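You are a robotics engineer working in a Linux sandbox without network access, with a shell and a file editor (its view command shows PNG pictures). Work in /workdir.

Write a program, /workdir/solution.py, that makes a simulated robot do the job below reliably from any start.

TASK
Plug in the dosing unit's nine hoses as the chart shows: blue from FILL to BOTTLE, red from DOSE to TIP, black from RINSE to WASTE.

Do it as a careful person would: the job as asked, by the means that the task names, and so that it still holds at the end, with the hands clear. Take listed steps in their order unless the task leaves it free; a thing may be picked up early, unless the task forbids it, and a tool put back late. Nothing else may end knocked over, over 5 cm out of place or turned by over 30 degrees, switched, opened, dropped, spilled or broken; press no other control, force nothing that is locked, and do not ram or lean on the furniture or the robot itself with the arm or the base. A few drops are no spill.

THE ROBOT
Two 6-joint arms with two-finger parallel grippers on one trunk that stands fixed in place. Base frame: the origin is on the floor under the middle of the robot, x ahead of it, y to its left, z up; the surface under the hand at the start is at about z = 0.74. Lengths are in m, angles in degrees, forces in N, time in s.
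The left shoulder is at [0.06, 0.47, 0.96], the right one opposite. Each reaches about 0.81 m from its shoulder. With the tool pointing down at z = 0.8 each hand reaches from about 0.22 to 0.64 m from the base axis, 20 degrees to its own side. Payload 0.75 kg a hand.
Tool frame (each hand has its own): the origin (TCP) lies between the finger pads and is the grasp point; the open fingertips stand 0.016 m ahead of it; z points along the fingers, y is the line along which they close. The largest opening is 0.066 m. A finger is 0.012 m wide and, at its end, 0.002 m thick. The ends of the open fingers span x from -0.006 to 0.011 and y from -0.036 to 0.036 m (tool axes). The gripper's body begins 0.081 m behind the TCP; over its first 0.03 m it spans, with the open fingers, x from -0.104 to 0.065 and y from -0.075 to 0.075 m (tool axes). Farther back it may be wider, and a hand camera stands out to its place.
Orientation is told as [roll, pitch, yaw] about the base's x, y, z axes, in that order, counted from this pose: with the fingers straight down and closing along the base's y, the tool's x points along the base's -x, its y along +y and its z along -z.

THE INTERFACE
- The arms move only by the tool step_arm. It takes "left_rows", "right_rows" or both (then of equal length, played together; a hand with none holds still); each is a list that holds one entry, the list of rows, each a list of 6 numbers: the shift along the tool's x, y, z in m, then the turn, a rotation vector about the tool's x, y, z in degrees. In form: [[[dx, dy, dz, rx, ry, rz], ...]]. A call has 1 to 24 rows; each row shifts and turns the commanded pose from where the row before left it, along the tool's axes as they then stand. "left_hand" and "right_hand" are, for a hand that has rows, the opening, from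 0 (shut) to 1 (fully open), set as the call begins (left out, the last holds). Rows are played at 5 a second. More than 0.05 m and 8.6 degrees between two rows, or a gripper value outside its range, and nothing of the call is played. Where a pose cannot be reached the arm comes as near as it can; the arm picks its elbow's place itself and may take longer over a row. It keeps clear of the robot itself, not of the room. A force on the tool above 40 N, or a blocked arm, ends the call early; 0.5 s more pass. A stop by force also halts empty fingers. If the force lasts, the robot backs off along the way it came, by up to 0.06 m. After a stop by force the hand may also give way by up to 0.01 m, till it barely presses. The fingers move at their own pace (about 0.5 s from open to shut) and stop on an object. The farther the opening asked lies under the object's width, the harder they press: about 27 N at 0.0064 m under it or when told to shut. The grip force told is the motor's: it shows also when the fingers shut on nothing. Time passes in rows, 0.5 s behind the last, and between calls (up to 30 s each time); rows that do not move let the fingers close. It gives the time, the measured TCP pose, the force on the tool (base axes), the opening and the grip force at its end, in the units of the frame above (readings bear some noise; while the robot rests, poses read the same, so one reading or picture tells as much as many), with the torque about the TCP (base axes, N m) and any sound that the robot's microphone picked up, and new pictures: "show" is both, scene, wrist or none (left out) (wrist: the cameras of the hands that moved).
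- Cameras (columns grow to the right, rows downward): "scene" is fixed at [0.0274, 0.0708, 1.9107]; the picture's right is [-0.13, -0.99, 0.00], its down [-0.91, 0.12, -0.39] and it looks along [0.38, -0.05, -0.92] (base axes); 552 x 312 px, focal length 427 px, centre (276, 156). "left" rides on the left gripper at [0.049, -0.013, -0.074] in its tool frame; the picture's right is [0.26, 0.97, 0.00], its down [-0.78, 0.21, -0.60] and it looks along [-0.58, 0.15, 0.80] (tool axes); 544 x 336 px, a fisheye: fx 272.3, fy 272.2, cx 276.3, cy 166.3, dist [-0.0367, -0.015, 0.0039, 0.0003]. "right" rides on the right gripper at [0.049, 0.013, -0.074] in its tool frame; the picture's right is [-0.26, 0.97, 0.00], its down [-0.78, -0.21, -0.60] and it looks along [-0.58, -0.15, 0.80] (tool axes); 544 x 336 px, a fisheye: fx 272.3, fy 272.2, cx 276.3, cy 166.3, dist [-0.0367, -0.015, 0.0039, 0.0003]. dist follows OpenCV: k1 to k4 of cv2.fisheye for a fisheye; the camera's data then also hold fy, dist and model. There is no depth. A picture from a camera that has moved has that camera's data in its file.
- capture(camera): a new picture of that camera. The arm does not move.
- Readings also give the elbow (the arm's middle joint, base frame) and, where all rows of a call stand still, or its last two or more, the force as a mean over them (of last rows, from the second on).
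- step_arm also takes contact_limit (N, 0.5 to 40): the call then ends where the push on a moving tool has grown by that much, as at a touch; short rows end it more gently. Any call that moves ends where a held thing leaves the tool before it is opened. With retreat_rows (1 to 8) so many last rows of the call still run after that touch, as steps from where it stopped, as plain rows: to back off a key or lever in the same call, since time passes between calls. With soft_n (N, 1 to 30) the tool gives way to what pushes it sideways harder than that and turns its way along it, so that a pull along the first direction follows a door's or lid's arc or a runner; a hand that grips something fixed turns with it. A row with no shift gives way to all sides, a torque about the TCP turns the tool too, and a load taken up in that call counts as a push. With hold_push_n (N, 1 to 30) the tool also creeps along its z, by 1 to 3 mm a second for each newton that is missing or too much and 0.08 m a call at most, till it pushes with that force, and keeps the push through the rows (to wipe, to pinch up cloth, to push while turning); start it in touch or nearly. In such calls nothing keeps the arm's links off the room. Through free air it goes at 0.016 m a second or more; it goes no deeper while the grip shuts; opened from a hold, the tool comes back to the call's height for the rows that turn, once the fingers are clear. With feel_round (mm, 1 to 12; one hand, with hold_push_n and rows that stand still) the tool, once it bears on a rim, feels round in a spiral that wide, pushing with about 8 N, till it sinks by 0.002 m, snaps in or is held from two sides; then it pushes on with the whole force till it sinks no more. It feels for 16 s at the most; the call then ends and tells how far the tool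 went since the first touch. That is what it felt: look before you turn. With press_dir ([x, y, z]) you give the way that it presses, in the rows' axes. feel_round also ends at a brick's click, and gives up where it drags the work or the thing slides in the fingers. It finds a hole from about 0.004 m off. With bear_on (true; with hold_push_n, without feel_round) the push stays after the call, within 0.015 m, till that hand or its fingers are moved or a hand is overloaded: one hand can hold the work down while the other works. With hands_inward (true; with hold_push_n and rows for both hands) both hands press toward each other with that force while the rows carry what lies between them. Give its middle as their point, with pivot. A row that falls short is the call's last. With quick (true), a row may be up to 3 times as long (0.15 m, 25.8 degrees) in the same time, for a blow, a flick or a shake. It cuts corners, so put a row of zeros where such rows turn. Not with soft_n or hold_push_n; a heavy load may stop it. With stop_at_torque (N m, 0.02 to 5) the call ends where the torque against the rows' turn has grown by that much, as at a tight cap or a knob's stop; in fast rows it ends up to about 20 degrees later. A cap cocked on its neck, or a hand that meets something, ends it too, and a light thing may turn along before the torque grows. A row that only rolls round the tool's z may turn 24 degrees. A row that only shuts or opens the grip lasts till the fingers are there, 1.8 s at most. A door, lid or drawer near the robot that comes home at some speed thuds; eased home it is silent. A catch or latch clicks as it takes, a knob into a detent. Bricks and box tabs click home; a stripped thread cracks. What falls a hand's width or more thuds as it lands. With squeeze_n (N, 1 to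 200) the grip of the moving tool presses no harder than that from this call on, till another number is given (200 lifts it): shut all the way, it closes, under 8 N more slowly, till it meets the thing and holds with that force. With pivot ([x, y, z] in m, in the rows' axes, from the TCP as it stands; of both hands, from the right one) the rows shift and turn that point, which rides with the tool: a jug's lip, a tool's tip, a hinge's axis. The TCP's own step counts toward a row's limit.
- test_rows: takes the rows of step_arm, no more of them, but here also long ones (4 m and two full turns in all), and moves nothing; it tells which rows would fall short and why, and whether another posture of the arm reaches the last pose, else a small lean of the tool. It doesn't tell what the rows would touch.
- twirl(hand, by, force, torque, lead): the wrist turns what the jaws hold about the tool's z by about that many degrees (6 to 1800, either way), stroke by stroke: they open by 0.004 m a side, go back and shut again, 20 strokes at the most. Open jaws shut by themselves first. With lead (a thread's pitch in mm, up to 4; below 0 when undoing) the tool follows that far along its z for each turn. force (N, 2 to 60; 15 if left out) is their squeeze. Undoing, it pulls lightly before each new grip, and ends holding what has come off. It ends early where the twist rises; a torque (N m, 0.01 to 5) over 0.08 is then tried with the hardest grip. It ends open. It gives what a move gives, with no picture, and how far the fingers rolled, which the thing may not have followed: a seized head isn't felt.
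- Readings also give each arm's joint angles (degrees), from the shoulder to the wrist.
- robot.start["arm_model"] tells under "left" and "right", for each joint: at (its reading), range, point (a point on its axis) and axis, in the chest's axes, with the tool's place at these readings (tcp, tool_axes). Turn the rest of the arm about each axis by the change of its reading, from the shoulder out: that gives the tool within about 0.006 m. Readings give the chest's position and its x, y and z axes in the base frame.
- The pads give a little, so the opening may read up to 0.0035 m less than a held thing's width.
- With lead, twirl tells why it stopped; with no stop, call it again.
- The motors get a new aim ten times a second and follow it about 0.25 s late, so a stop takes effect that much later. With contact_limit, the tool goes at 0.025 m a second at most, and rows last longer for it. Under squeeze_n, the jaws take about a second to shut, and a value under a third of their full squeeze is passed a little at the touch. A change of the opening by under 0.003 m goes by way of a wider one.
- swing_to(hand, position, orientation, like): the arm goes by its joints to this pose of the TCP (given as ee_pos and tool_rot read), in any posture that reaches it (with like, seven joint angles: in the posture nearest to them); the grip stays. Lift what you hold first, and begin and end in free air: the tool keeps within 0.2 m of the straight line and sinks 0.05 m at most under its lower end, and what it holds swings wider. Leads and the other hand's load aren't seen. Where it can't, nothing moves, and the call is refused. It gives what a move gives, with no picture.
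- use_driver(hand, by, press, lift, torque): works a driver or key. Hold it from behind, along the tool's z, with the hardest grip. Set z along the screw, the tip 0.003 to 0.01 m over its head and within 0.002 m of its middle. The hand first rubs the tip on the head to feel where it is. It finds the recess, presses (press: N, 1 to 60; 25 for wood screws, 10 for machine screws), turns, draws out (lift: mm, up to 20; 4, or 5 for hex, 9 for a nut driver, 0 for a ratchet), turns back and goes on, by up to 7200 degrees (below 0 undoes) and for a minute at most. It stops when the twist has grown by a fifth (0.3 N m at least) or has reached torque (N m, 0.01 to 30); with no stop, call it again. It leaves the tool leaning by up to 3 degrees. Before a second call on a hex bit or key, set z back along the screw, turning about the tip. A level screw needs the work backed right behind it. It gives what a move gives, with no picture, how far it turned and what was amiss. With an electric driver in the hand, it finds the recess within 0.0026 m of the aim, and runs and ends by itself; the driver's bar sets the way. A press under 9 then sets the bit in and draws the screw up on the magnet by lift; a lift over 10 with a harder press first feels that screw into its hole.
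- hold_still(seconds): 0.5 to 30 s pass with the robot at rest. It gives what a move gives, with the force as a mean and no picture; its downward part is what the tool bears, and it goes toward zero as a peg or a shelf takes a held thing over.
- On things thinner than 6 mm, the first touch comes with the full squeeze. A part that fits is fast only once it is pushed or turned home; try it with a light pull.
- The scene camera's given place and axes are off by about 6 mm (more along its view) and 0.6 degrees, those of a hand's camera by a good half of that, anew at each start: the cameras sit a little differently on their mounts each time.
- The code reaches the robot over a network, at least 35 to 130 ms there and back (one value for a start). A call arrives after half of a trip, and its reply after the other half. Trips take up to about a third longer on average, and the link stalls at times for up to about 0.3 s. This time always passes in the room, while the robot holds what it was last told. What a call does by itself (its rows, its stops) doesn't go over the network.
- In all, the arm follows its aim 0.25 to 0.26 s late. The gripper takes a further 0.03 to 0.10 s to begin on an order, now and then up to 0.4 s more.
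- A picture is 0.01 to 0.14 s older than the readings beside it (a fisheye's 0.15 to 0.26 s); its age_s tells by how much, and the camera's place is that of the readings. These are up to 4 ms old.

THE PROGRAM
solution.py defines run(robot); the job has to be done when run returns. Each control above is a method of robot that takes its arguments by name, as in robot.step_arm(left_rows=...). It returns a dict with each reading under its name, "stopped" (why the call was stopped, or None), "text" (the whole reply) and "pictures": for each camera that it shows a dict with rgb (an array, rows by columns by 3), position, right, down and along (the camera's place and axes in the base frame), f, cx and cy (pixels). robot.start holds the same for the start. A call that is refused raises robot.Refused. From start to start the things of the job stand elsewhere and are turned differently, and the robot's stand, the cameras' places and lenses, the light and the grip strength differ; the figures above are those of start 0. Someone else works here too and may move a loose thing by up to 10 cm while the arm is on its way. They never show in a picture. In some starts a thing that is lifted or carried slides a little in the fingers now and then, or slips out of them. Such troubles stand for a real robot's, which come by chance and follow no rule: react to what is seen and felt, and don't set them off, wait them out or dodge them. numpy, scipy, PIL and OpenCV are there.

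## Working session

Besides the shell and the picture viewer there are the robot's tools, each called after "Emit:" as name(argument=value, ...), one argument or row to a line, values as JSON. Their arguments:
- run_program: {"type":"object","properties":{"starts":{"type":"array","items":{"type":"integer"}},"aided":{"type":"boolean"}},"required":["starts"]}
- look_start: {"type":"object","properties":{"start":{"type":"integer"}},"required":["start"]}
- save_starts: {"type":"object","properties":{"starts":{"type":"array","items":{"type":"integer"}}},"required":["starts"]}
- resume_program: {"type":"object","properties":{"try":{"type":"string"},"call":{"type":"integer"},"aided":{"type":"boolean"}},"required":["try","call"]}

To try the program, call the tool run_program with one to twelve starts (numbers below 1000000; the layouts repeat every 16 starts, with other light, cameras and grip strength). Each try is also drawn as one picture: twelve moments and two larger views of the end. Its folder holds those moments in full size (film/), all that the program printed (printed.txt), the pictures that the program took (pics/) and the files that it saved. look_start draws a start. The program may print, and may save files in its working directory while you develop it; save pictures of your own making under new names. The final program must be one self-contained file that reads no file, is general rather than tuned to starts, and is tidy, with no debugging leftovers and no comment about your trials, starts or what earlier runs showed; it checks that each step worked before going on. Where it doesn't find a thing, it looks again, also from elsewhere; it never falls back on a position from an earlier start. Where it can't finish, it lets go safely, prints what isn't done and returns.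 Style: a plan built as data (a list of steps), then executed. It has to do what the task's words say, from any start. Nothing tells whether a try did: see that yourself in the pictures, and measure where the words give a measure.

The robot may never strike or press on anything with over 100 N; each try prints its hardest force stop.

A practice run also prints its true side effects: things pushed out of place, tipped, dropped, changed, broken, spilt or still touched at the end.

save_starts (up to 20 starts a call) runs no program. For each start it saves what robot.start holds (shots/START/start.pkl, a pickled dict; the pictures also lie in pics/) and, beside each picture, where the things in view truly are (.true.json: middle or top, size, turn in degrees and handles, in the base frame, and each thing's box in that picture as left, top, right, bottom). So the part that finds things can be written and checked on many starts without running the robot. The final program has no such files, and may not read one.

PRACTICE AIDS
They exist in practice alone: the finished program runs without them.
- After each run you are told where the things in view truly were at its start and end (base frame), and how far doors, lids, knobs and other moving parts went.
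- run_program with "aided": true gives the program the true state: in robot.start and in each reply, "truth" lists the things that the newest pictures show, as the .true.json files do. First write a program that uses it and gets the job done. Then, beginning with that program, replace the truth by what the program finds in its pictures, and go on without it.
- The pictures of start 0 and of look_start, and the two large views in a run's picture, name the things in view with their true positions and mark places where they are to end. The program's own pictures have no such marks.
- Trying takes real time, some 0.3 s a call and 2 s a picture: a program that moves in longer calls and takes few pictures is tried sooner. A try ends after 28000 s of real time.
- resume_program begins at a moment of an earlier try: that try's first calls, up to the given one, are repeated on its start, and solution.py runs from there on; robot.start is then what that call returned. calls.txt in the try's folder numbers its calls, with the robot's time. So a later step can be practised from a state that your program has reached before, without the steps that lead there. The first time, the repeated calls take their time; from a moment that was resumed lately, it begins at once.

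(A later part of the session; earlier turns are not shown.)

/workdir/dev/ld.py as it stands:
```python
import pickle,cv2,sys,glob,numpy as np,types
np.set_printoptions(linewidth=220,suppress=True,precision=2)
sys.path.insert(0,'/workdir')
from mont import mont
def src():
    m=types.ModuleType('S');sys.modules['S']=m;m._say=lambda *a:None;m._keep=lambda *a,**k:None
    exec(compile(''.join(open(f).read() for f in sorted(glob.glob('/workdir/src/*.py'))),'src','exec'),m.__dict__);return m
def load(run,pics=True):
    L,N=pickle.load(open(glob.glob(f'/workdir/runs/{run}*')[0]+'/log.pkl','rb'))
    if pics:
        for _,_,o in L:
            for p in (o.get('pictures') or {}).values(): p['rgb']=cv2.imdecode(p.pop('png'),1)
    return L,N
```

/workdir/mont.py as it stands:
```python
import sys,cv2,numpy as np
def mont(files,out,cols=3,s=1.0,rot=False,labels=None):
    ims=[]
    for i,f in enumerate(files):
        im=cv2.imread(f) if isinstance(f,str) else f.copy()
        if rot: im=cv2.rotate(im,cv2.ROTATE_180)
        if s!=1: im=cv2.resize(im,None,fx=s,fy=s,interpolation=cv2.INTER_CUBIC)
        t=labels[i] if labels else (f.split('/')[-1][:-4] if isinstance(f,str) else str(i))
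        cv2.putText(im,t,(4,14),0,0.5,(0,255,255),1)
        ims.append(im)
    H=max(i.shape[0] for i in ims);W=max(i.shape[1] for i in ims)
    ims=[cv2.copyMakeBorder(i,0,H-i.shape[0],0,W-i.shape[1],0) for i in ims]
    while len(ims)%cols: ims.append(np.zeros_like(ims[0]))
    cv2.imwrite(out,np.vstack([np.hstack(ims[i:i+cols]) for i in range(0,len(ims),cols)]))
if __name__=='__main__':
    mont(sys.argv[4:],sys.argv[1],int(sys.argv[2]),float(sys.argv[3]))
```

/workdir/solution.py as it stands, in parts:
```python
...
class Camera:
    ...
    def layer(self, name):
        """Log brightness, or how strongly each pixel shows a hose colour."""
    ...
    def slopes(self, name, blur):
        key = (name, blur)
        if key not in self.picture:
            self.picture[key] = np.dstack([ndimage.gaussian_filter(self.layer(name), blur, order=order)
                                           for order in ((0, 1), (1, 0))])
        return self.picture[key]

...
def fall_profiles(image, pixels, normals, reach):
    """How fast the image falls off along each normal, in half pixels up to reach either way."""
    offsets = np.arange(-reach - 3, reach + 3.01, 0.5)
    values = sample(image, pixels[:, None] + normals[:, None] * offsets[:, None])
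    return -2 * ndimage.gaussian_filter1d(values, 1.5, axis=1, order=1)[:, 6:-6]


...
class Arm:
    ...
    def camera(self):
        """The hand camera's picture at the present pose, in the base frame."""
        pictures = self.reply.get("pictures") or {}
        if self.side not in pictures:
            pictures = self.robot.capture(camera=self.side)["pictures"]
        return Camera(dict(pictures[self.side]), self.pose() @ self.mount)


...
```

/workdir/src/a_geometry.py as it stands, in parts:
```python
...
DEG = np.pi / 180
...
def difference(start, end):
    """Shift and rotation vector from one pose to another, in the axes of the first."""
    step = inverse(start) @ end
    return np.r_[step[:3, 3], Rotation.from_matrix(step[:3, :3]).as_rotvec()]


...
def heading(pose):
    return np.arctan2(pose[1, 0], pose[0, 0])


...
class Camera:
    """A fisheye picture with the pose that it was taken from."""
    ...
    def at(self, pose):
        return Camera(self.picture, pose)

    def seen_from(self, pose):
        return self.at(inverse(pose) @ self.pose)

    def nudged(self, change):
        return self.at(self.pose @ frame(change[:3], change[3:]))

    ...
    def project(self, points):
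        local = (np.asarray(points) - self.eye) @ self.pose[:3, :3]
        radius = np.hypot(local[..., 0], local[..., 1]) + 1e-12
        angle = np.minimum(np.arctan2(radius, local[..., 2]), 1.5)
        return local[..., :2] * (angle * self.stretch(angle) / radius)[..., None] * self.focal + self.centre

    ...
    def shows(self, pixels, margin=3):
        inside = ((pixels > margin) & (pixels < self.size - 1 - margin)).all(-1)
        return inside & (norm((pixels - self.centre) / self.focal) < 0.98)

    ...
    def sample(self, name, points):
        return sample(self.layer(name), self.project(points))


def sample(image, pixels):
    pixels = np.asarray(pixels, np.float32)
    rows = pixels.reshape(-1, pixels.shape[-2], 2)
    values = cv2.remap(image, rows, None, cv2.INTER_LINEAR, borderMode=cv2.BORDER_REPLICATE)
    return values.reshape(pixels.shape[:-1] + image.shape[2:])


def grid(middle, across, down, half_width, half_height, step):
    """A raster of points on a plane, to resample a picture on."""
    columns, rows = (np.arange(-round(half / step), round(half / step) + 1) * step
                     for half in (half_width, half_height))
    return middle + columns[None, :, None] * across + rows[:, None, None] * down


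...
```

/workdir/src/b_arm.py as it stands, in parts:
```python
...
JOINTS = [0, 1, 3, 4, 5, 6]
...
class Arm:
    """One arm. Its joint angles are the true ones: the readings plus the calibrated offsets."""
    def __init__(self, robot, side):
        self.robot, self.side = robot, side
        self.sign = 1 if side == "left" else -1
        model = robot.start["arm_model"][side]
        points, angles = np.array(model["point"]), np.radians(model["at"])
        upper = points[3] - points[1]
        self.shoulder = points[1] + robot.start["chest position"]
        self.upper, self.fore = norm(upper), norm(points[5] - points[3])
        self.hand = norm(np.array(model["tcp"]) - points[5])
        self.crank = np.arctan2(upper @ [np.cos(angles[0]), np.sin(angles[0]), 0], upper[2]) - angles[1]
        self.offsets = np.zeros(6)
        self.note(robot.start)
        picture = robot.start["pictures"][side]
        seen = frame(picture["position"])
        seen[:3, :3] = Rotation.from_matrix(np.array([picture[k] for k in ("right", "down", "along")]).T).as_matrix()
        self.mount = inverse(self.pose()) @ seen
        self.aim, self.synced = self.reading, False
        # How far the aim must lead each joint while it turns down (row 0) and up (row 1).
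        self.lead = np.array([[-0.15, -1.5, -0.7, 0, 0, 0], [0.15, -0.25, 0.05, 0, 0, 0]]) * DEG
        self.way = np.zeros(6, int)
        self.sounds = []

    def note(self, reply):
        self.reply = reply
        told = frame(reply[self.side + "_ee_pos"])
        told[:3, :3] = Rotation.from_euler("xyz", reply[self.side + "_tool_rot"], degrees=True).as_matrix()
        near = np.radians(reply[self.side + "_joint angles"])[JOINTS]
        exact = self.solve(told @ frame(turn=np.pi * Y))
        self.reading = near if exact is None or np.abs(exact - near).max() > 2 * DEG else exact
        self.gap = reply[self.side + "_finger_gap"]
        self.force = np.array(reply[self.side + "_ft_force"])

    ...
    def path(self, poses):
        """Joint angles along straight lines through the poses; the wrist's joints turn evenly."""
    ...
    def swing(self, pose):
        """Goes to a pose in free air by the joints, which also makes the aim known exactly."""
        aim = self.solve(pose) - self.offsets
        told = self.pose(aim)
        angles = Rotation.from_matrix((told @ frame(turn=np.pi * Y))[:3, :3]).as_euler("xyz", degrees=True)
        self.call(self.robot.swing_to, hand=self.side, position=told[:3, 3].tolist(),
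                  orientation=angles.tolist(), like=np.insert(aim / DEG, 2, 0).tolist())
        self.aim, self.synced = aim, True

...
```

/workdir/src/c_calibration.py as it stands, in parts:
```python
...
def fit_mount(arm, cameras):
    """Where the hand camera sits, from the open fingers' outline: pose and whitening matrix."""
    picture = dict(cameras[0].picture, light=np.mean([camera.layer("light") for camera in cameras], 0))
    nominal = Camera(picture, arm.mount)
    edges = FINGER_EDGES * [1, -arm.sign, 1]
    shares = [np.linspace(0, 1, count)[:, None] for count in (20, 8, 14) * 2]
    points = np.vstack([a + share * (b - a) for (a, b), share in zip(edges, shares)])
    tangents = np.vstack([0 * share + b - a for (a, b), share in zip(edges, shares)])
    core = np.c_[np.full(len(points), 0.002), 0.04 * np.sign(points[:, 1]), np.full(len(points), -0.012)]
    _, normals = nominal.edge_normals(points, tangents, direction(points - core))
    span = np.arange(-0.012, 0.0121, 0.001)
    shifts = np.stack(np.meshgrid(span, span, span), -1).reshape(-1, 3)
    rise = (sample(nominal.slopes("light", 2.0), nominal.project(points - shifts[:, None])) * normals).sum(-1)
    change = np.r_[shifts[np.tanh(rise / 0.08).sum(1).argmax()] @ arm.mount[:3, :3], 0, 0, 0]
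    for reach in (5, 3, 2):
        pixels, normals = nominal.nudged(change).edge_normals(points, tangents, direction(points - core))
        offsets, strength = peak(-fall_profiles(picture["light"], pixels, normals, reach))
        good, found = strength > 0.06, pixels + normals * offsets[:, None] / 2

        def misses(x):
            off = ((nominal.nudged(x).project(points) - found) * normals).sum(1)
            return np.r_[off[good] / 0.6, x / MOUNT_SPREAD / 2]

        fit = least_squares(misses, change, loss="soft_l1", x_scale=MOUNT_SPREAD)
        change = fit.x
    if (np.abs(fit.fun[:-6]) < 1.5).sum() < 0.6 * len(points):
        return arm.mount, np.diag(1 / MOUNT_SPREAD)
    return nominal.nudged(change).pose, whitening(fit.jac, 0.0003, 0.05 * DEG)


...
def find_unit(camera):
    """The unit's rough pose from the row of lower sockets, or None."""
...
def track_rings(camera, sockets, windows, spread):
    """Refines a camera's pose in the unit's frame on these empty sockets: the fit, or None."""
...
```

View /workdir/start0/pics/000_scene.png

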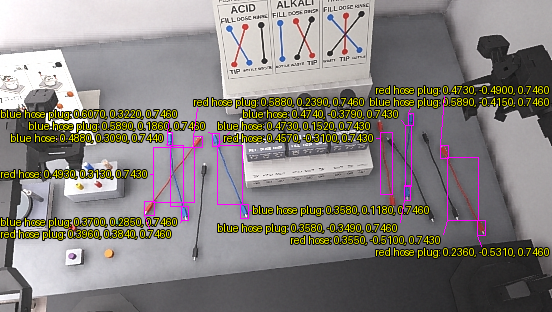

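```bash
cd /workdir && python3 - <<'E'
s=open('src/b_arm.py').read()
s=s.replace('''        model = robot.start["arm_model"][side]
        points, angles = np.array(model["point"]), np.radians(model["at"])
''','''        self.senses = np.array([-self.sign, 1, 1, -self.sign, 1, -self.sign])
        model = robot.start["arm_model"][side]
        points, angles = np.array(model["point"]), np.radians(model["at"])[JOINTS] * self.senses
''')
s=s.replace('''near = np.radians(reply[self.side + "_joint angles"])[JOINTS]''','''near = np.radians(reply[self.side + "_joint angles"])[JOINTS] * self.senses''')
s=s.replace('''like=np.insert(aim / DEG, 2, 0).tolist())''','''like=np.insert(aim * self.senses / DEG, 2, 0).tolist())''')
open('src/b_arm.py','w').write(s)
E
cat > t14.py <<'E'
import sys;sys.path.insert(0,'dev')
from ld import *
S=src()
class R: pass
ims=[]
for k in range(16):
    r=R();r.start=pickle.load(open(f'shots/{k}/start.pkl','rb'))
    for side in ('left','right'):
        a=S.Arm(r,side);cam=S.Camera(dict(r.start['pictures'][side]),a.mount)
        m,W=S.fit_mount(a,[cam]);d=S.difference(a.mount,m)
        print(k,side,np.abs(a.reading-np.radians(r.start[side+'_joint angles'])[S.JOINTS]*a.senses).max()/S.DEG,a.crank/S.DEG,a.mount[:3,3]*1000,d[:3]*1000,d[3:]/S.DEG)
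        if side=='left' and k in (0,2,3,4):
            im=cv2.resize(cam.picture['rgb'][...,::-1].copy(),None,fx=1.5,fy=1.5);im=np.uint8(255*(im/255.)**.6)
            for e in S.FINGER_EDGES*[1,-a.sign,1]:
                for t in np.linspace(0,1,12): cv2.circle(im,tuple(np.int32((cam.at(m).project(e[0]+t*(e[1]-e[0]))+.5)*1.5)),1,(0,255,0),-1)
            ims.append(im)
mont(ims,'v/a.png',2)
E
python3 t14.py
```

```text
0 left 0.07717830624288695 11.229333169049475 [ 47.84 -12.67 -74.36] [ 0.48 -5.16 -1.91] [0.49 0.27 0.12]
0 right 0.05906971306509746 11.22552945207075 [ 47.96  13.13 -73.73] [ 0.98 -2.18  5.26] [-0.05 -0.15  0.18]
1 left 0.11250101260500588 11.23190525692705 [ 47.69 -12.77 -74.62] [-0.24  1.53 -4.74] [-0.2   0.    0.03]
1 right 0.12056534488942013 11.220167040644386 [ 48.11  12.9  -73.82] [-3.14  0.76  2.23] [-0.05 -0.31 -0.22]
2 left 0.05349458258089918 11.21413821505614 [ 49.14 -13.09 -74.37] [-1.95  0.48 -1.42] [ 0.19 -0.37  0.51]
2 right 0.11286487697275942 11.22648687429376 [ 49.18  12.67 -73.91] [ 1.84 -1.84  4.49] [0.34 0.09 0.3 ]
3 left 0.14978393568965678 11.220610979007295 [ 48.58 -12.19 -74.28] [ 1.91  1.55 -4.72] [-0.13  0.28 -0.2 ]
3 right 0.0866947147525562 11.235472825008204 [ 48.28  13.27 -73.91] [-0.46 -2.27  3.34] [0.05 0.26 0.24]
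4 left 0.07522369927079114 11.217265686628698 [ 49.08 -13.31 -74.77] [ 2.52 -2.29 -2.05] [ 0.14  0.67 -0.15]
4 right 0.03770717417613272 11.229639789926605 [ 49.08  12.58 -73.91] [-0.7  -1.12  2.66] [ 0.05 -0.2   0.27]
5 left 0.13247082423343917 11.233599212425757 [ 49.44 -12.57 -74.44] [-1.43  1.72  8.05] [-0.65  0.14  0.  ]
5 right 0.19581005014752312 11.2308635225834 [ 48.61  13.27 -73.83] [-3.1  -0.09 -3.86] [ 0.1  -0.42 -0.05]
6 left 0.3475295188263961 11.226227874285946 [ 49.44 -13.49 -74.38] [ 3.61 -1.51 -4.3 ] [-0.12  0.21  0.25]
6 right 0.15549120744012213 11.238671705584984 [ 48.94  12.9  -73.65] [1.32 2.33 0.84] [ 0.49  0.06 -0.27]
7 left 0.1067840565359236 11.225334835398176 [ 48.31 -13.4  -74.52] [ 0.85 -2.59  5.86] [-0.17 -0.07 -0.06]
7 right 0.09737193457872219 11.224238719565323 [ 48.47  12.39 -73.78] [ 2.11 -0.64  1.  ] [-0.25  0.18  0.21]
8 left 0.10041149496963984 11.216008177785582 [ 47.95 -12.88 -74.38] [-1.87  0.99  3.62] [-0.35  0.16  0.03]
8 right 0.1106009577025539 11.228328690024814 [ 48.08  12.48 -73.62] [-0.52 -3.7   2.25] [ 0.1  -0.12  0.01]
9 left 0.0921730294306892 11.222968908476409 [ 48.71 -13.57 -73.93] [ 1.6   0.39 -1.2 ] [ 0.53  0.37 -0.33]
9 right 0.10933278798654243 11.230855288802205 [ 49.31  12.61 -74.07] [ 0.78  2.55 -2.52] [ 0.7  -0.09  0.09]
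10 left 0.1395342158390624 11.228744326662738 [ 49.28 -12.66 -74.41] [-2.29  1.77  5.39] [-0.06 -0.41 -0.12]
10 right 0.05944650665734853 11.223547437787515 [ 49.02  13.37 -73.67] [-2.24 -0.19 -3.45] [ 0.23 -0.06 -0.14]
11 left 0.08546223189224662 11.22698306258756 [ 49.45 -12.79 -74.57] [-1.21 -5.25 -0.83] [ 0.29 -0.2  -0.25]
11 right 0.04904025071211945 11.227270933919478 [ 49.42  13.01 -73.71] [-1.87 -1.4   9.09] [-0.13 -0.24  0.26]
12 left 0.1786128944820966 11.2263006200385 [ 48.48 -11.88 -74.68] [-0.52  1.6  -4.86] [ 0.3   0.48 -0.32]
12 right 0.11856150811183086 11.220672055373928 [ 48.28  13.23 -73.56] [-0.22  4.14 -2.49] [0.08 0.28 0.36]
13 left 0.1281819359700825 11.237462547695273 [ 47.91 -12.28 -74.5 ] [-2.47  2.37 -5.24] [-0.12 -0.07 -0.07]
13 right 0.09863137641446135 11.23527717445084 [ 47.7   13.09 -73.62] [-2.12  1.17 -0.78] [-0.14  0.02  0.23]
14 left 0.11943898581061832 11.23012455788335 [ 48.64 -13.37 -74.35] [-1.68 -1.53  2.74] [-0.01  0.14 -0.24]
14 right 0.126316554629648 11.229787890493471 [ 48.92  12.27 -73.66] [1.8  1.99 1.26] [-0.08 -0.11 -0.14]
15 left 0.06082070936339238 11.21886688443625 [ 47.94 -13.08 -74.38] [ 0.23 -2.55  0.14] [-0.14 -0.05 -0.03]
15 right 0.07668650917491797 11.234322267146903 [ 48.38  12.4  -73.58] [ 3.05 -0.73 -7.26] [ 0.13  0.43 -0.07]
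```

View /workdir/v/a.png

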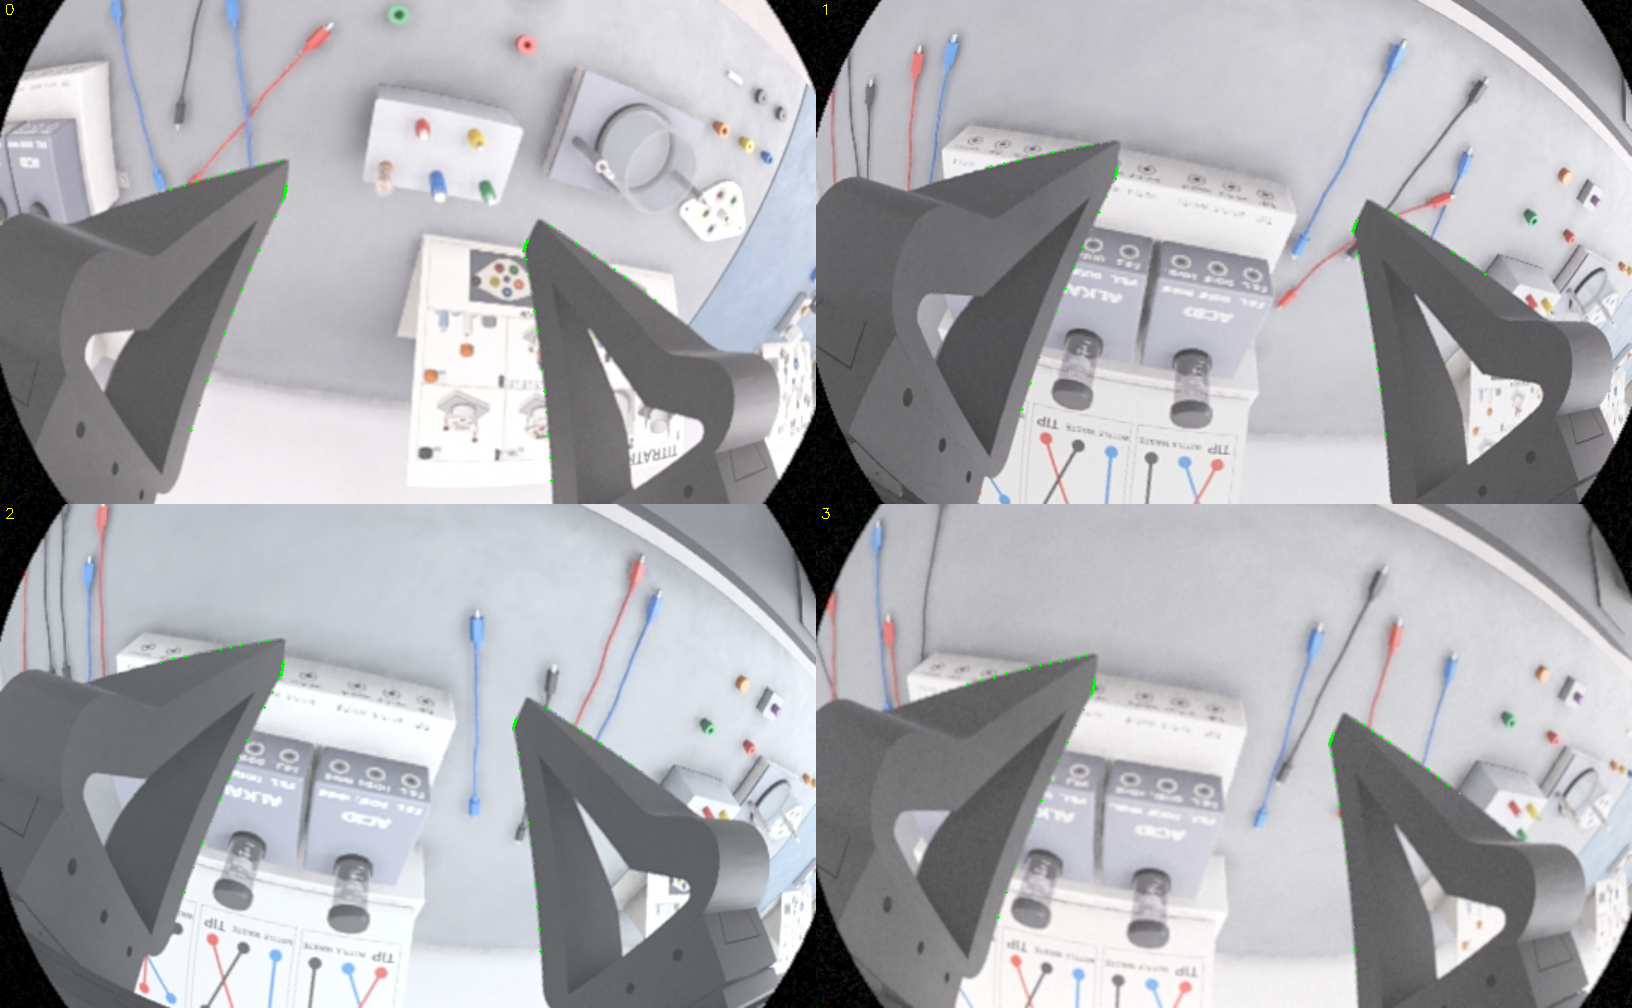

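```bash
cd /workdir && python3 - <<'E'
s=open('src/c_calibration.py').read()
s=s.replace('''    picture = dict(cameras[0].picture, light=np.mean([camera.layer("light") for camera in cameras], 0))
    nominal = Camera(picture, arm.mount)
''','''    grey = np.mean([camera.picture["rgb"].mean(2) / 100 for camera in cameras], 0).astype(np.float32)
    nominal = Camera(dict(cameras[0].picture, grey=grey), arm.mount)
''')
s=s.replace('nominal.slopes("light", 2.0)','nominal.slopes("grey", 2.0)').replace('fall_profiles(picture["light"], pixels','fall_profiles(grey, pixels')
open('src/c_calibration.py','w').write(s)
E
python3 t14.py | cut -c1-8,45- | head -8; cat src/*.py dev/g1.py dev/harness.py > solution.py
```

```text
0 left 05 [ 47.84 -12.67 -74.36] [ 0.59 -4.97 -2.27] [0.49 0.21 0.15]
0 right 5 [ 47.96  13.13 -73.73] [ 0.85 -1.96  4.71] [-0.1  -0.09  0.14]
1 left 0 [ 47.69 -12.77 -74.62] [-0.18  1.72 -5.23] [-0.25 -0.03  0.03]
1 right 86 [ 48.11  12.9  -73.82] [-3.35  0.84  1.87] [-0.13 -0.2  -0.24]
2 left 0 [ 49.14 -13.09 -74.37] [-1.92  0.6  -1.73] [ 0.16 -0.38  0.52]
2 right 6 [ 49.18  12.67 -73.91] [ 1.83 -1.75  3.88] [0.18 0.09 0.27]
3 left 05 [ 48.58 -12.19 -74.28] [ 1.92  1.73 -5.09] [-0.12  0.28 -0.18]
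3 right 4 [ 48.28  13.27 -73.91] [-0.36 -2.19  2.92] [-0.08  0.23  0.3 ]
```

Emit:
run_program(
  starts=[2,5],
)

```text
start 2: the program ran to its end; ended at 91 s after 30 calls; force stops 0; side effects: none; picture: runs/010_start2/film.png
truly, at the start (base frame, m): blue hose middle [0.375, 0.152, 0.743]; blue hose plug middle [0.255, 0.159, 0.746], turned 162.0 degrees; blue hose plug middle [0.496, 0.146, 0.746], turned -164.0 degrees; blue hose middle [0.457, -0.308, 0.743]; blue hose plug middle [0.34, -0.279, 0.746], turned 151.0 degrees; blue hose plug middle [0.573, -0.338, 0.746], turned -175.0 degrees; blue hose middle [0.45, 0.316, 0.743]; blue hose plug middle [0.332, 0.297, 0.746], turned 6.0 degrees; blue hose plug middle [0.569, 0.334, 0.746], turned -57.0 degrees; red hose middle [0.481, -0.544, 0.743]; red hose plug middle [0.364, -0.516, 0.746], turned 160.0 degrees; red hose plug middle [0.598, -0.572, 0.746], turned 177.0 degrees; red hose middle [0.476, 0.212, 0.746]; red hose plug middle [0.387, 0.291, 0.747], turned 55.0 degrees; red hose plug middle [0.583, 0.162, 0.746], turned -156.0 degrees; red hose middle [0.47, -0.355, 0.743]
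truly, at the end (base frame, m): blue hose middle [0.375, 0.152, 0.743]; blue hose plug middle [0.255, 0.159, 0.746], turned 162.0 degrees; blue hose plug middle [0.496, 0.146, 0.746], turned -164.0 degrees; blue hose middle [0.457, -0.308, 0.743]; blue hose plug middle [0.34, -0.279, 0.746], turned 151.0 degrees; blue hose plug middle [0.573, -0.338, 0.746], turned -175.0 degrees; blue hose middle [0.45, 0.316, 0.743]; blue hose plug middle [0.332, 0.297, 0.746], turned 6.0 degrees; blue hose plug middle [0.569, 0.334, 0.746], turned -57.0 degrees; red hose middle [0.481, -0.544, 0.743]; red hose plug middle [0.364, -0.516, 0.746], turned 160.0 degrees; red hose plug middle [0.598, -0.572, 0.746], turned 177.0 degrees; red hose middle [0.476, 0.212, 0.746]; red hose plug middle [0.387, 0.291, 0.747], turned 55.0 degrees; red hose plug middle [0.583, 0.162, 0.746], turned -156.0 degrees; red hose middle [0.47, -0.355, 0.743]

start 5: the program ran to its end; ended at 88 s after 30 calls; force stops 0; side effects: none; picture: runs/010_start5/film.png
truly, at the start (base frame, m): blue hose middle [0.44, 0.134, 0.743]; blue hose plug middle [0.325, 0.099, 0.746], turned -177.0 degrees; blue hose plug middle [0.555, 0.169, 0.746], turned -144.0 degrees; blue hose middle [0.474, -0.392, 0.743]; blue hose plug middle [0.363, -0.345, 0.746], turned -174.0 degrees; blue hose plug middle [0.582, -0.445, 0.746], turned -136.0 degrees; blue hose middle [0.425, 0.352, 0.743]; blue hose plug middle [0.307, 0.328, 0.746], turned 177.0 degrees; blue hose plug middle [0.543, 0.374, 0.746], turned -150.0 degrees; red hose middle [0.49, -0.545, 0.743]; red hose plug middle [0.376, -0.509, 0.746], turned 156.0 degrees; red hose plug middle [0.605, -0.582, 0.746], turned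 173.0 degrees; red hose middle [0.479, 0.271, 0.743]; red hose plug middle [0.361, 0.252, 0.746], turned -177.0 degrees; red hose plug middle [0.598, 0.29, 0.746], turned -160.0 degrees; red hose middle [0.446, -0.267, 0.743]
truly, at the end (base frame, m): blue hose middle [0.44, 0.134, 0.743]; blue hose plug middle [0.325, 0.099, 0.746], turned -177.0 degrees; blue hose plug middle [0.555, 0.169, 0.746], turned -144.0 degrees; blue hose middle [0.474, -0.392, 0.743]; blue hose plug middle [0.363, -0.345, 0.746], turned -174.0 degrees; blue hose plug middle [0.582, -0.445, 0.746], turned -136.0 degrees; blue hose middle [0.425, 0.352, 0.743]; blue hose plug middle [0.307, 0.328, 0.746], turned 177.0 degrees; blue hose plug middle [0.543, 0.374, 0.746], turned -150.0 degrees; red hose middle [0.49, -0.545, 0.743]; red hose plug middle [0.376, -0.509, 0.746], turned 156.0 degrees; red hose plug middle [0.605, -0.582, 0.746], turned 173.0 degrees; red hose middle [0.479, 0.271, 0.743]; red hose plug middle [0.361, 0.252, 0.746], turned -177.0 degrees; red hose plug middle [0.598, 0.29, 0.746], turned -160.0 degrees; red hose middle [0.446, -0.267, 0.743]
```

```bash
cd /workdir && cat runs/010_start2/dbg.txt runs/010_start5/dbg.txt | tr -s ' ' | cut -c1-230
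```

```text
[3 6.9] right unit (array([417.78, -91.19, 774. ]), np.float64(-1.509299270752358))
[3 6.9] 179 [-1.18 5.97 -5.09 14.31 3.27 2.04]
[4 9.4] [-0.09, 0.1, 0.13] err [-0.6 -1.07 -0.17 5.27 -6.1 4.37] (236, array([ -7.96, -13.16, 3.36, -39.66, 6.17, 3.46]))
[4 9.4] off [-0. 1.4 -1.1 -1.5 -1.24 -0.24] [ 1.43 1.48 1.57 -0.51 0.21 -0.11] [434.63 -78.25 774.04] -0.44 6.45
[5 12.4] [-0.07, 0.15, 0.06] err [-0.85 -0.12 0.38 -2.15 -3.16 3.83] (312, array([-0.94, -3.04, -1.32, -6.74, 4.9 , -2.29]))
[5 12.4] mount [ 0.08 -3.07 2.24 5.16 3.91 3.25]
[5 12.4] off [-0. 0.88 -0.58 -2.22 -1.59 -0.23] [ 0.23 -0.07 -0.05 -1.07 -1.16 -0.01] [435.65 -77.96 772.89] -0.18 11.91
[6 16.4] [-0.06, 0.04, 0.06] err [ 2.74 1.04 -0.54 -4.01 2.84 -12.7 ] (412, array([-0.51, -0.16, -0.17, 0.81, 1.19, -0.84]))
[6 16.4] off [-0. 0.99 -0.62 -2.3 -1.63 -0.07] [ 0.19 -0.01 -0.04 -0.74 -1.15 -0.06] [436.28 -77.98 772.5 ] -0.32 12.24
[7 19.2] [-0.04, 0.12, 0.035] err [ 1.27 -0.68 0.4 4.42 1.92 4.98] (276, array([ 0.31, -0. , -0.37, -2.85, -2.23, 0.94]))
[7 19.2] off [-0. 0.88 -0.57 -2.28 -1.57 -0.09] [ 0.19 -0.03 -0.02 -1.31 -1.27 -0.01] [436.2 -78.29 772.97] -0.3 13.75
[8 22.2] [0.0, 0.12, 0.11] err [-1.5 0.17 -0.28 1.67 -4.74 -5.72] (226, array([ 1.47, 0.12, -0.28, -3.11, -1.45, 0.32]))
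[8 22.2] off [-0. 0.81 -0.39 -2.17 -1.66 -0.07] [ 0.36 -0.23 -0.05 -3.11 -2.31 0.11] [435.5 -78.89 772.41] -0.42 16.97
[9 26.0] [-0.1, 0.25, 0.14] err [ -2.44 0.41 -3.99 2.51 -12.71 4.05] (108, array([-0.25, 0.56, -0.47, 1.25, -0.92, -1.73]))
[9 26.0] off [-0. 0.88 -0.48 -2.19 -1.68 -0.09] [ 0.4 -0.24 -0.06 -2.69 -2.76 0.01] [435.76 -78.51 772.31] -0.41 17.41
[10 29.8] survey -0.13 0.26 -12 [-0.28 0.87 1.94 -3.33 0.84 -8.64] [[-0.18 -0.8 -0.81 -0.14 0.21 0.29]
 [ 0.11 -0.07 -0.13 -0.14 0.21 0.29]]
[11 32.8] survey 0.1 0.26 -12 [-0.41 -0.43 2.4 4.18 8.17 9.93] [[-0.18 -1.04 -0.51 -0.03 -0.14 -0.26]
 [ 0.11 -0.55 0.02 -0.03 -0.14 -0.26]]
[12 35.6] survey 0.1 0.42 -12 [ 0.26 0.46 7.4 0.54 22.65 -0.87] [[-0.25 -2. -0.51 0.03 -0.52 -0.3 ]
 [ 0.07 -0.55 0.07 0.03 -0.52 -0.3 ]]
[13 38.6] survey -0.13 0.42 -12 [ 0.06 -0.25 -3.81 -0.02 -22.21 1.1 ] [[-0.15 -0.85 -0.59 -0.02 -0.22 -0.23]
 [ 0.12 0.03 -0.1 -0.02 -0.22 -0.23]]
[14 42.4] survey -0.13 0.08 -12 [-1.19 -0.11 2.65 5.05 -4.19 -5.94] [[-0.15 -0.85 -0.7 0.33 0.14 -0.02]
 [ 0.02 -0.26 -0.1 0.33 0.14 -0.02]]
[16 49.9] left unit (array([412.84, -73.87, 774. ]), np.float64(1.7159108728992292))
[16 49.9] 219 [-10.41 -6.79 -11.56 -31.06 31.27 13.49]
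[17 52.5] [-0.09, 0.1, 0.13] err [ -2.2 -0.29 0.66 0.22 -13.3 2.26] (288, array([-1.18, 0.39, -0.82, 0.03, 2.03, 0.48]))
[17 52.5] off [-0.18 0.62 -0.79 2.19 1.19 -0.7 ] [-2.83 0.05 -0.82 -0.79 1. 0.71] [427.38 -70.43 772.23] 0.8 18.98
[18 55.6] [-0.07, 0.15, 0.06] err [ 2.44 -0.84 2.41 5.23 14.29 -12.07] (311, array([-0.87, -1.85, -1.17, -5.83, -1.67, 3.76]))
[18 55.6] mount [-0. -0. -0. -0. 0. -0.]
[18 55.6] off [-0.39 0.36 -0.13 2.63 0.61 -1.01] [-0.32 0.19 -0.01 1.45 2.22 -0.09] [427.39 -70.25 772.27] 0.79 21.62
[19 59.7] [-0.06, 0.04, 0.06] err [ 0.86 -1.07 -0.21 5.64 -1.77 8.15] (413, array([-0.25, -0.12, -0.61, 0.55, -1.79, 0.49]))
[19 59.7] off [-0.49 0.19 0.15 2.73 0.55 -1.3 ] [-0.29 0.19 -0.04 2.15 1.85 0.07] [426.58 -69.47 772.31] 0.91 22.19
[20 62.5] [-0.04, 0.12, 0.035] err [ 1.72 1.56 0.72 -5.81 -0.57 -3.01] (284, array([-0.91, -1.22, -1.35, 0.43, 5.22, -3.49]))
[20 62.5] off [-0.51 0.2 0.15 2.76 0.5 -1.34] [-0.37 0.18 -0.09 2.01 2.77 0.03] [426.72 -69.5 772.33] 0.88 30.91
[21 65.3] [0.0, 0.12, 0.11] err [-1.86 -0.35 -0.26 -0.69 -4.33 5.53] (230, array([ 2.28, -0.16, 1.85, -2.98, 4.72, 3.53]))
[21 65.3] off [-0.52 0.33 0.08 3.04 0.36 -1.41] [-0.35 0.59 -0.15 4.91 3.59 0.69] [427.5 -70.09 772.3 ] 0.77 44.09
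[22 69.1] [-0.1, 0.25, 0.14] err [ -3.75 -0.98 -5.29 4.49 -11.68 -10.78] (124, array([ 0.53, -0.99, -0.42, -1.57, -2.09, 1.51]))
[22 69.1] off [-0.51 0.29 0.14 3.09 0.34 -1.43] [-0.38 0.61 -0.18 5.43 3.41 0.75] [427.54 -69.99 772.42] 0.75 44.79
[23 72.8] survey -0.13 0.26 -12 [ -1.88 1.05 1.75 -0.34 -11.06 17.78] [[-0.13 -1.3 -0.85 -0.26 0.3 -0.56]
 [ 0.09 -0.09 0.07 -0.26 0.3 -0.56]]
[24 76.0] survey 0.1 0.26 -12 [ 0.57 -1. 2.47 3.03 11.65 -12.01] [[-0.13 -1.55 -0.45 0.24 -0.09 0.2 ]
 [ 0.06 -0.58 0.28 0.24 -0.09 0.2 ]]
[25 78.6] survey 0.1 0.42 -12 [ 1.07 0.64 5.5 -8.64 11.35 0.31] [[-0.07 -1.9 -0.45 -0.05 0.01 0.26]
 [ 0.18 -0.58 -0.22 -0.05 0.01 0.26]]
[26 81.7] survey -0.13 0.42 -12 [-0.94 1.06 -5.55 0.3 -9.28 7.71] [[-0.29 -1.27 -0.18 -0.35 -0.68 -0.19]
 [ 0.18 -0.27 0.31 -0.35 -0.68 -0.19]]
[27 85.5] survey -0.13 0.08 -12 [ 0.38 -0.94 5.09 1.16 1.32 3.49] [[-0.15 -1.27 -0.81 -0.23 0.16 -0.4 ]
 [ 0.25 -0.45 0.31 -0.23 0.16 -0.4 ]]
[29 90.7] [1.0, 0.4, -0.2]
right_ft_torque: [-0.01, -0.02, 0.0]
right_finger_gap: 0.0659
right_finger_force: 0.1
right_joint angles: [6.1, -15.8, 0.0, 102.1, 2.5, 94.6, 6.3]
right_elbow: [0.0361, -0.473, 1.265]
chest position: [0.0001, 0.0, 0.96]
chest axes: [[1.0, 0.0, 0.0], [0.0, 1.0, 0.0], [0.0, 0.0, 1.0]] [ 0.06 0.01 -0.36 -0.17 0.04 0.05]
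[30 90.7] wall 184.0 cpu 5.28
[3 5.7] right unit (array([420.22, -73.86, 774. ]), np.float64(4.544572895713057))
[3 5.7] 182 [-13.94 8.56 -4.91 20.88 34.54 8.34]
[4 8.2] [-0.09, 0.1, 0.13] err [-1.84 0.17 -1.2 -7.19 -9.05 2.03] (283, array([ 0.87, -5.85, 0.61, -17.79, -7.43, -10.12]))
[4 8.2] off [-0. 0.02 -0.8 -0.18 0.58 3.33] [ 0.08 0.78 0.77 0.03 -1.34 0.62] [432.64 -72.79 773.89] -0.12 3.89
[5 11.1] [-0.07, 0.15, 0.06] err [0.5 0.53 0.98 0.92 3.21 1.66] (334, array([-1.84, -0.7 , -0.74, -0.26, 6.73, 4.59]))
[5 11.1] mount [-3.77 -0.56 -5.45 0.49 -1.46 -4.78]
[5 11.1] off [-0. 0.44 -0.37 -0.35 -0.58 3.88] [ 0.08 0.07 0.02 -0.61 0.14 0.24] [428.75 -75. 772.65] -0.22 8.38
[6 15.1] [-0.06, 0.04, 0.06] err [ 0.88 1.9 -1.02 -5.02 -0.29 -5.5 ] (390, array([ 0.38, 0.17, -0.26, -0.31, 0.74, -2.1 ]))
[6 15.1] off [-0. 0.28 -0.19 -0.35 -0.57 3.87] [ 0.09 0.01 0. -0.77 0.18 0.28] [428.19 -75.82 772.78] -0.24 9.16
[7 17.9] [-0.04, 0.12, 0.035] err [ 1.38 -0.73 -0.2 1.63 3.87 7.14] (288, array([ 0.31, -1.11, -0.09, -1.41, -0.34, 0.37]))
[7 17.9] off [-0. 0.31 -0.26 -0.39 -0.57 3.85] [ 0.12 -0.02 -0.03 -0.78 -0.11 0.25] [428.57 -75.61 773.14] -0.2 11.24
[8 20.8] [0.0, 0.12, 0.11] err [-0.01 -3.4 1.66 8.82 -3.26 -4.82] (223, array([-0.23, -0.08, 0.59, 2.55, -5.56, -1.83]))
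[8 20.8] off [-0. 0.48 -0.33 -0.6 -0.58 4.22] [ 0.13 0.1 -0.02 0.24 0.12 0.16] [429.43 -75.79 772.52] -0.37 13.65
[9 24.6] [-0.1, 0.25, 0.14] err [ 0.31 0.97 -1.75 -3.18 -2.49 -0.28] (90, array([-1.26, 1.53, -0.41, 7.29, 11.46, 4.27]))
[9 24.6] off [-0. 0.41 -0.28 -0.6 -0.47 4.24] [ 0.05 0.17 -0. 0.02 2.13 0.44] [429.25 -76.2 772.77] -0.35 17.22
[10 28.4] survey -0.13 0.26 -12 [ -2.32 1.39 -0.18 -3.02 -10.18 -1.15] [[ 0.01 -0.94 -0.91 -0.02 0.42 0.25]
 [ 0.09 -0.19 -0.22 -0.02 0.42 0.25]]
[11 31.4] survey 0.1 0.26 -12 [ 1.62 0.77 1.52 -0.75 8.29 7.97] [[-0.06 -0.96 -1.12 -0.21 0.24 -0.27]
 [ 0.09 -0.23 -0.33 -0.21 0.24 -0.27]]
[12 34.0] survey 0.1 0.42 -12 [-0.3 -1.59 7.6 2.77 16.71 -4.68] [[ 0.05 -1.83 -1.12 -0. 0.28 0.1 ]
 [ 0.14 -0.23 -0.45 -0. 0.28 0.1 ]]
[13 36.9] survey -0.13 0.42 -12 [ -0.77 -1.04 -6.68 2.45 -13.07 -2.93] [[ 0.18 -1. -0.79 -0. -0.47 0.35]
 [ 0.21 0.18 0.21 -0. -0.47 0.35]]
[14 40.7] survey -0.13 0.08 -12 [-0.59 0.82 2.28 5.56 -5.93 1.62] [[-0.07 -1. -0.76 0.43 -0.17 -0.08]
 [-0.07 -0.12 0.21 0.43 -0.17 -0.08]]
[16 48.3] left unit (array([406.66, -61.65, 774. ]), np.float64(0.2689283376252932))
[16 48.3] 249 [ 5.09 -9.43 -10.18 -38.53 -8.41 0.37]
[17 50.9] [-0.09, 0.1, 0.13] err [ -0.83 0.3 0.87 4.55 -10.41 -3.71] (270, array([ 2.86, -2.86, 0.62, -12.74, -5.83, 4.01]))
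[17 50.9] off [-0.44 0.83 -0.46 2.45 -1.28 -0.93] [ 0.43 0.54 2.78 -2.97 -0.48 -0.86] [426.23 -73.61 772.94] 0.09 22.86
[18 53.9] [-0.07, 0.15, 0.06] err [ 3.55 -0.89 2.37 -8.22 11. -7.12] (339, array([-2.77, 0.2 , 0.17, -2.25, 0.41, -5.18]))
[18 53.9] mount [-1.86 1.25 4.93 -9.61 3.47 1.05]
[18 53.9] off [-0.61 0.4 -0.16 1.7 -1.14 -0.59] [-0.03 -0.01 0.04 -0.8 -0.11 -0.14] [427.3 -74.58 773.09] -0.06 21.94
[19 57.9] [-0.06, 0.04, 0.06] err [ 0.12 -2.62 -4.15 9.92 2.42 15.28] (372, array([ 0.77, -0.6 , -0.33, 3.45, -5.19, -3.21]))
[19 57.9] off [-0.78 0.34 0.02 1.96 -1.32 -1.01] [ 0.15 0.23 -0. 2.1 -0.42 0.17] [426.79 -74.68 773.19] 0.03 24.92
[20 60.8] [-0.04, 0.12, 0.035] err [ 2.08 1.7 5.63 -11.12 8.25 -9.87] (281, array([-0.08, -0.05, -0.23, 0.6 , 0.84, -0.23]))
[20 60.8] off [-0.78 0.34 0.05 1.96 -1.34 -1.02] [ 0.14 0.24 -0.01 2.15 -0.28 0.21] [426.8 -74.6 773.12] 0.03 25.12
[21 63.5] [0.0, 0.12, 0.11] err [ -1.91 -1.64 -0.07 3.95 -12.75 4.42] (212, array([ 0.89, -0.27, 0.06, -4.15, -1.48, -0.33]))
[21 63.5] off [-0.72 0.39 -0.04 2.01 -1.39 -0.88] [0.18 0.28 0. 2.72 0.06 0.36] [427.42 -74.93 773.21] -0.07 26.3
[22 67.1] [-0.1, 0.25, 0.14] err [ 1.19 -0.59 -4.83 -0.79 -1.01 0.07] (138, array([-0.23, -0.13, -0.73, 0.38, 1.84, 0.13]))
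[22 67.1] off [-0.71 0.36 0.03 2.03 -1.44 -0.89] [ 0.12 0.27 -0.05 2.92 0.18 0.4 ] [427.41 -74.83 773.2 ] -0.08 26.89
[23 70.8] survey -0.13 0.26 -12 [-1.78 -0.81 2.93 6.52 -0.51 6.39] [[-0.21 -1.19 -1.13 -0.1 0.57 -0.16]
 [ 0.13 -0.04 -0.17 -0.1 0.57 -0.16]]
[24 73.9] survey 0.1 0.26 -12 [ 1.88 0.65 2.79 -4.18 10.06 -6.99] [[-0.21 -1.07 -2.13 -0. 0.71 0.23]
 [ 0.17 0.2 -0.66 -0. 0.71 0.23]]
[25 76.5] survey 0.1 0.42 -12 [-0.02 0.21 5.01 -5.18 18.53 -1.67] [[-0.21 -1.93 -2.13 0. 0.09 0.3 ]
 [ 0.18 0.2 -0.28 0. 0.09 0.3 ]]
[26 79.5] survey -0.13 0.42 -12 [ -0.95 -1.79 -3.93 4.96 -15.21 11.33] [[ 0.04 -1.39 -1.97 -0.11 0.16 0.02]
 [ 0.18 0.47 0.03 -0.11 0.16 0.02]]
[27 83.0] survey -0.13 0.08 -12 [-3.12 -1.54 2.16 -0.22 -3.14 0.8 ] [[-0.06 -1.39 -1.14 -0.28 0.12 -0.12]
 [ 0.13 -0.26 0.03 -0.28 0.12 -0.12]]
[29 88.2] [1.7, 0.4, 0.5]
right_ft_torque: [0.04, 0.03, 0.02]
right_finger_gap: 0.0659
right_finger_force: 0.2
right_joint angles: [5.8, -15.7, 0.0, 102.0, 1.2, 93.0, 1.5]
right_elbow: [0.0368, -0.472, 1.2649]
chest position: [0.0, -0.0, 0.9601]
chest axes: [[1.0, 0.0, 0.0], [0.0, 1.0, 0.0], [0.0, 0.0, 1.0]] [ 0.09 -0.07 -0.36 -0.06 0.02 0.08]
[30 88.2] wall 187.75 cpu 5.19
```

```bash
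cd /workdir && cat > shp.py <<'E'
import sys;sys.path.insert(0,'dev')
from ld import *
L,N=load(sys.argv[1]);ims=[];lab=[]
for c in sys.argv[4:]:
    for k,p in (L[int(c)][2].get('pictures') or {}).items():
        ims.append(np.uint8(255*(p['rgb'][...,::-1]/255.)**.8));lab.append(c+k[0])
mont(ims,'v/a.png',int(sys.argv[2]),float(sys.argv[3]),labels=lab)
E
python3 shp.py 010_start2 3 1 3 10 11 12 13 14 16 23 24 25 26 27
```

```text
(no output)
```

View /workdir/v/a.png

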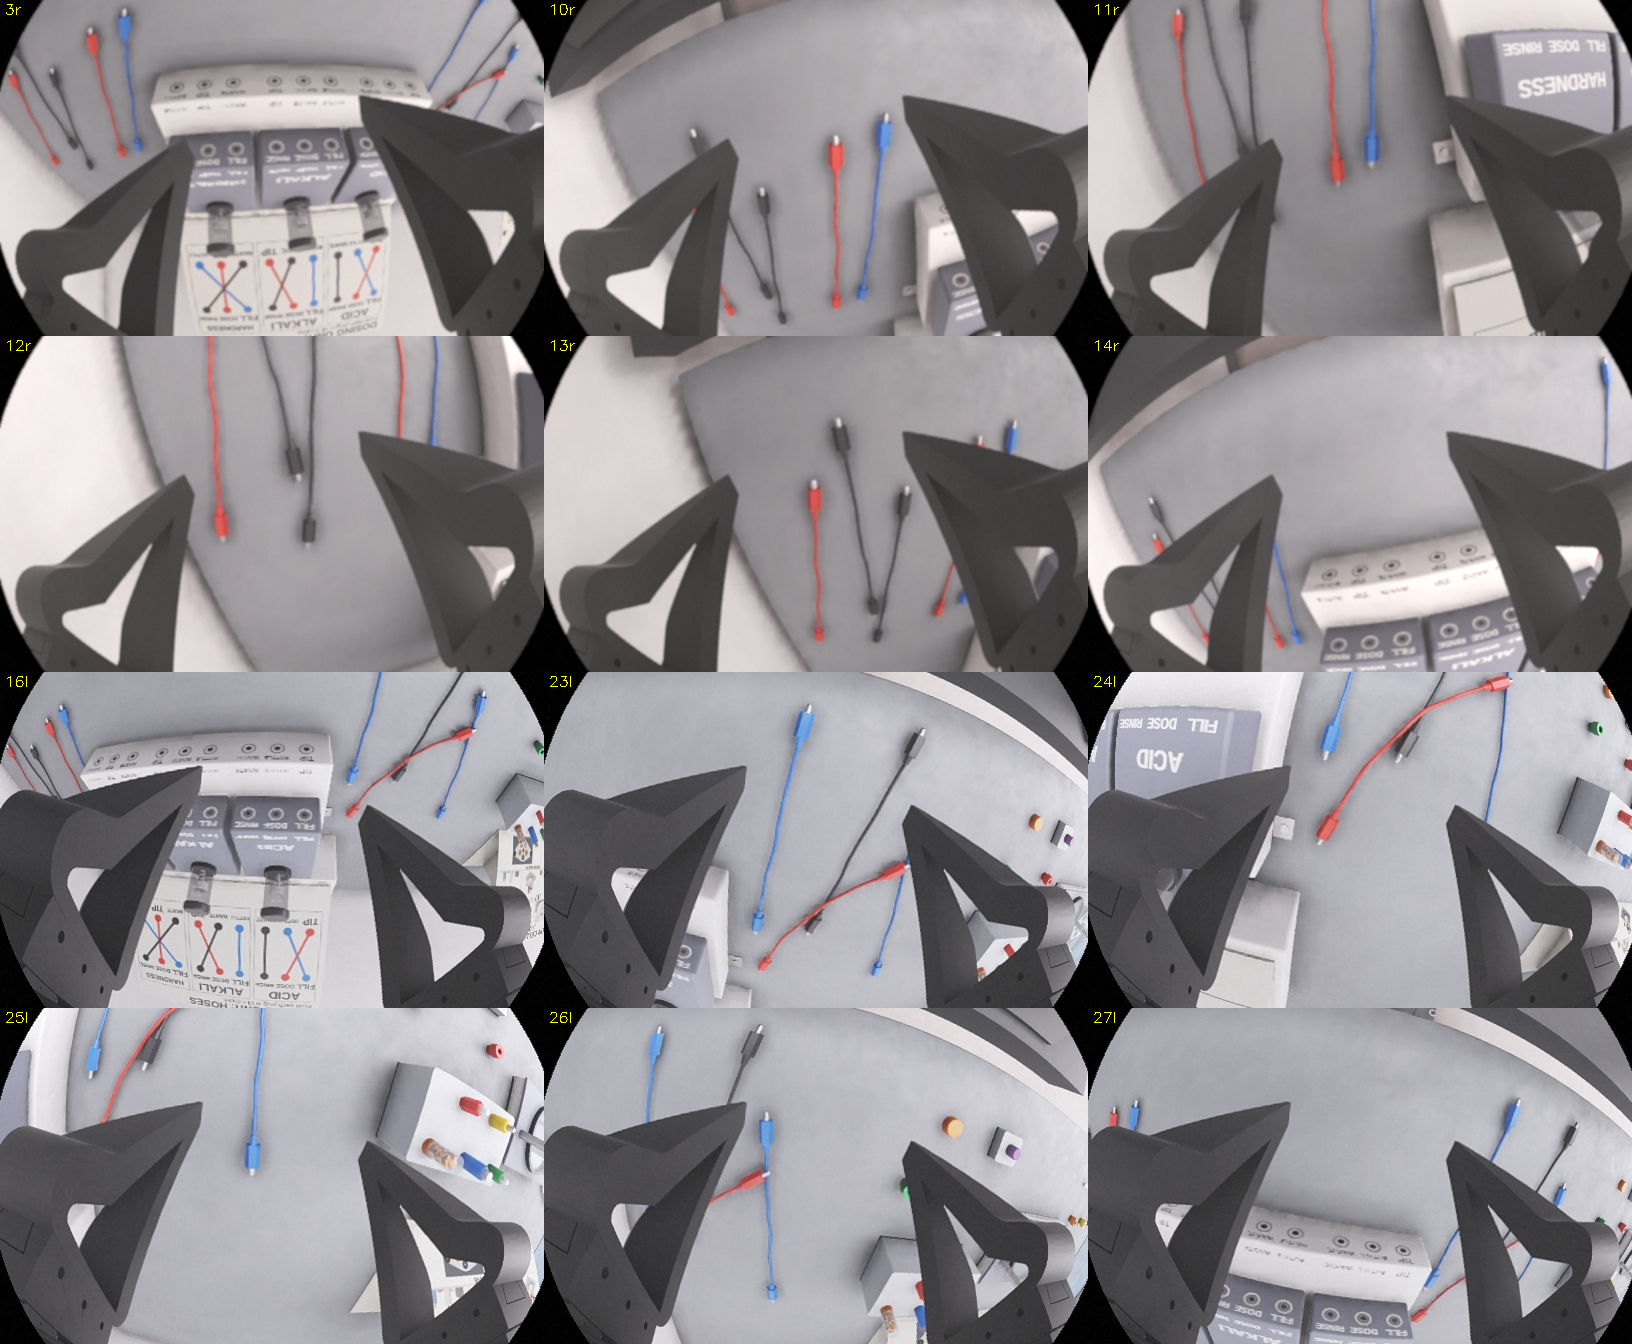

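```bash
cd /workdir && cat > t15.py <<'E'
import sys;sys.path.insert(0,'dev')
from ld import *
S=src();X,Y,Z=np.eye(3)
L,N=load('010_start2')
U=[k['unit'] for kind,i,k in N if kind=='end'][0]
cams={}
for kind,i,k in N:
    if kind=='survey': cams[i]=S.Camera(dict(L[i][2]['pictures'][k['side']]),k['pose']).seen_from(k['unit'])
    if kind in('cal','first'):
        c=S.Camera(dict(L[i][2]['pictures'][k['side']]),k['pose'])
        if kind=='first': c=c.seen_from(S.find_unit(c))
        c=c.nudged(S.track_rings(c,range(18),(.014,.005),(.02,.06)).x);cams[i]=c
pickle.dump({i:(c.picture['rgb'],c.pose,{k:c.picture[k] for k in('f','fy','cx','cy','dist')}) for i,c in cams.items()},open('v/cams2.pkl','wb'))
def rect(c,mid,ac,dn,hw,hh,st):
    P=S.grid(np.array(mid,float),ac,dn,hw,hh,st);uv=c.project(P);im=S.sample(c.picture['rgb'],uv)[...,::-1]*c.shows(uv)[...,None]
    im=np.ascontiguousarray(np.uint8(255*(im/255.)**.8))
    for ax,v in((1,ac),(0,dn)):
        t=(P@np.abs(v)).mean(1-ax)
        for j,x in enumerate(t):
            if abs(x/.05-round(x/.05))<st/.05/2-1e-9:
                if ax: im[::4,j]=(0,255,0);cv2.putText(im,f'{x*100:.0f}',(j+1,im.shape[0]-4),0,.35,(0,255,255))
                else: im[j,::4]=(0,255,0);cv2.putText(im,f'{x*100:.0f}',(1,j),0,.35,(0,255,255))
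    return im
if __name__=='__main__':
    print(U[:3,3],S.heading(U))
    ims=[rect(cams[i],[0,y,-.033],-Y,-X,.27,.3,.001) for i,y in((13,-.35),(12,-.35),(11,-.3),(14,-.05),(27,.1),(24,.3))]
    mont(ims,'v/a.png',3)
E
python3 t15.py
```

```text
[ 0.43 -0.07  0.77] 0.01314053382798507
```

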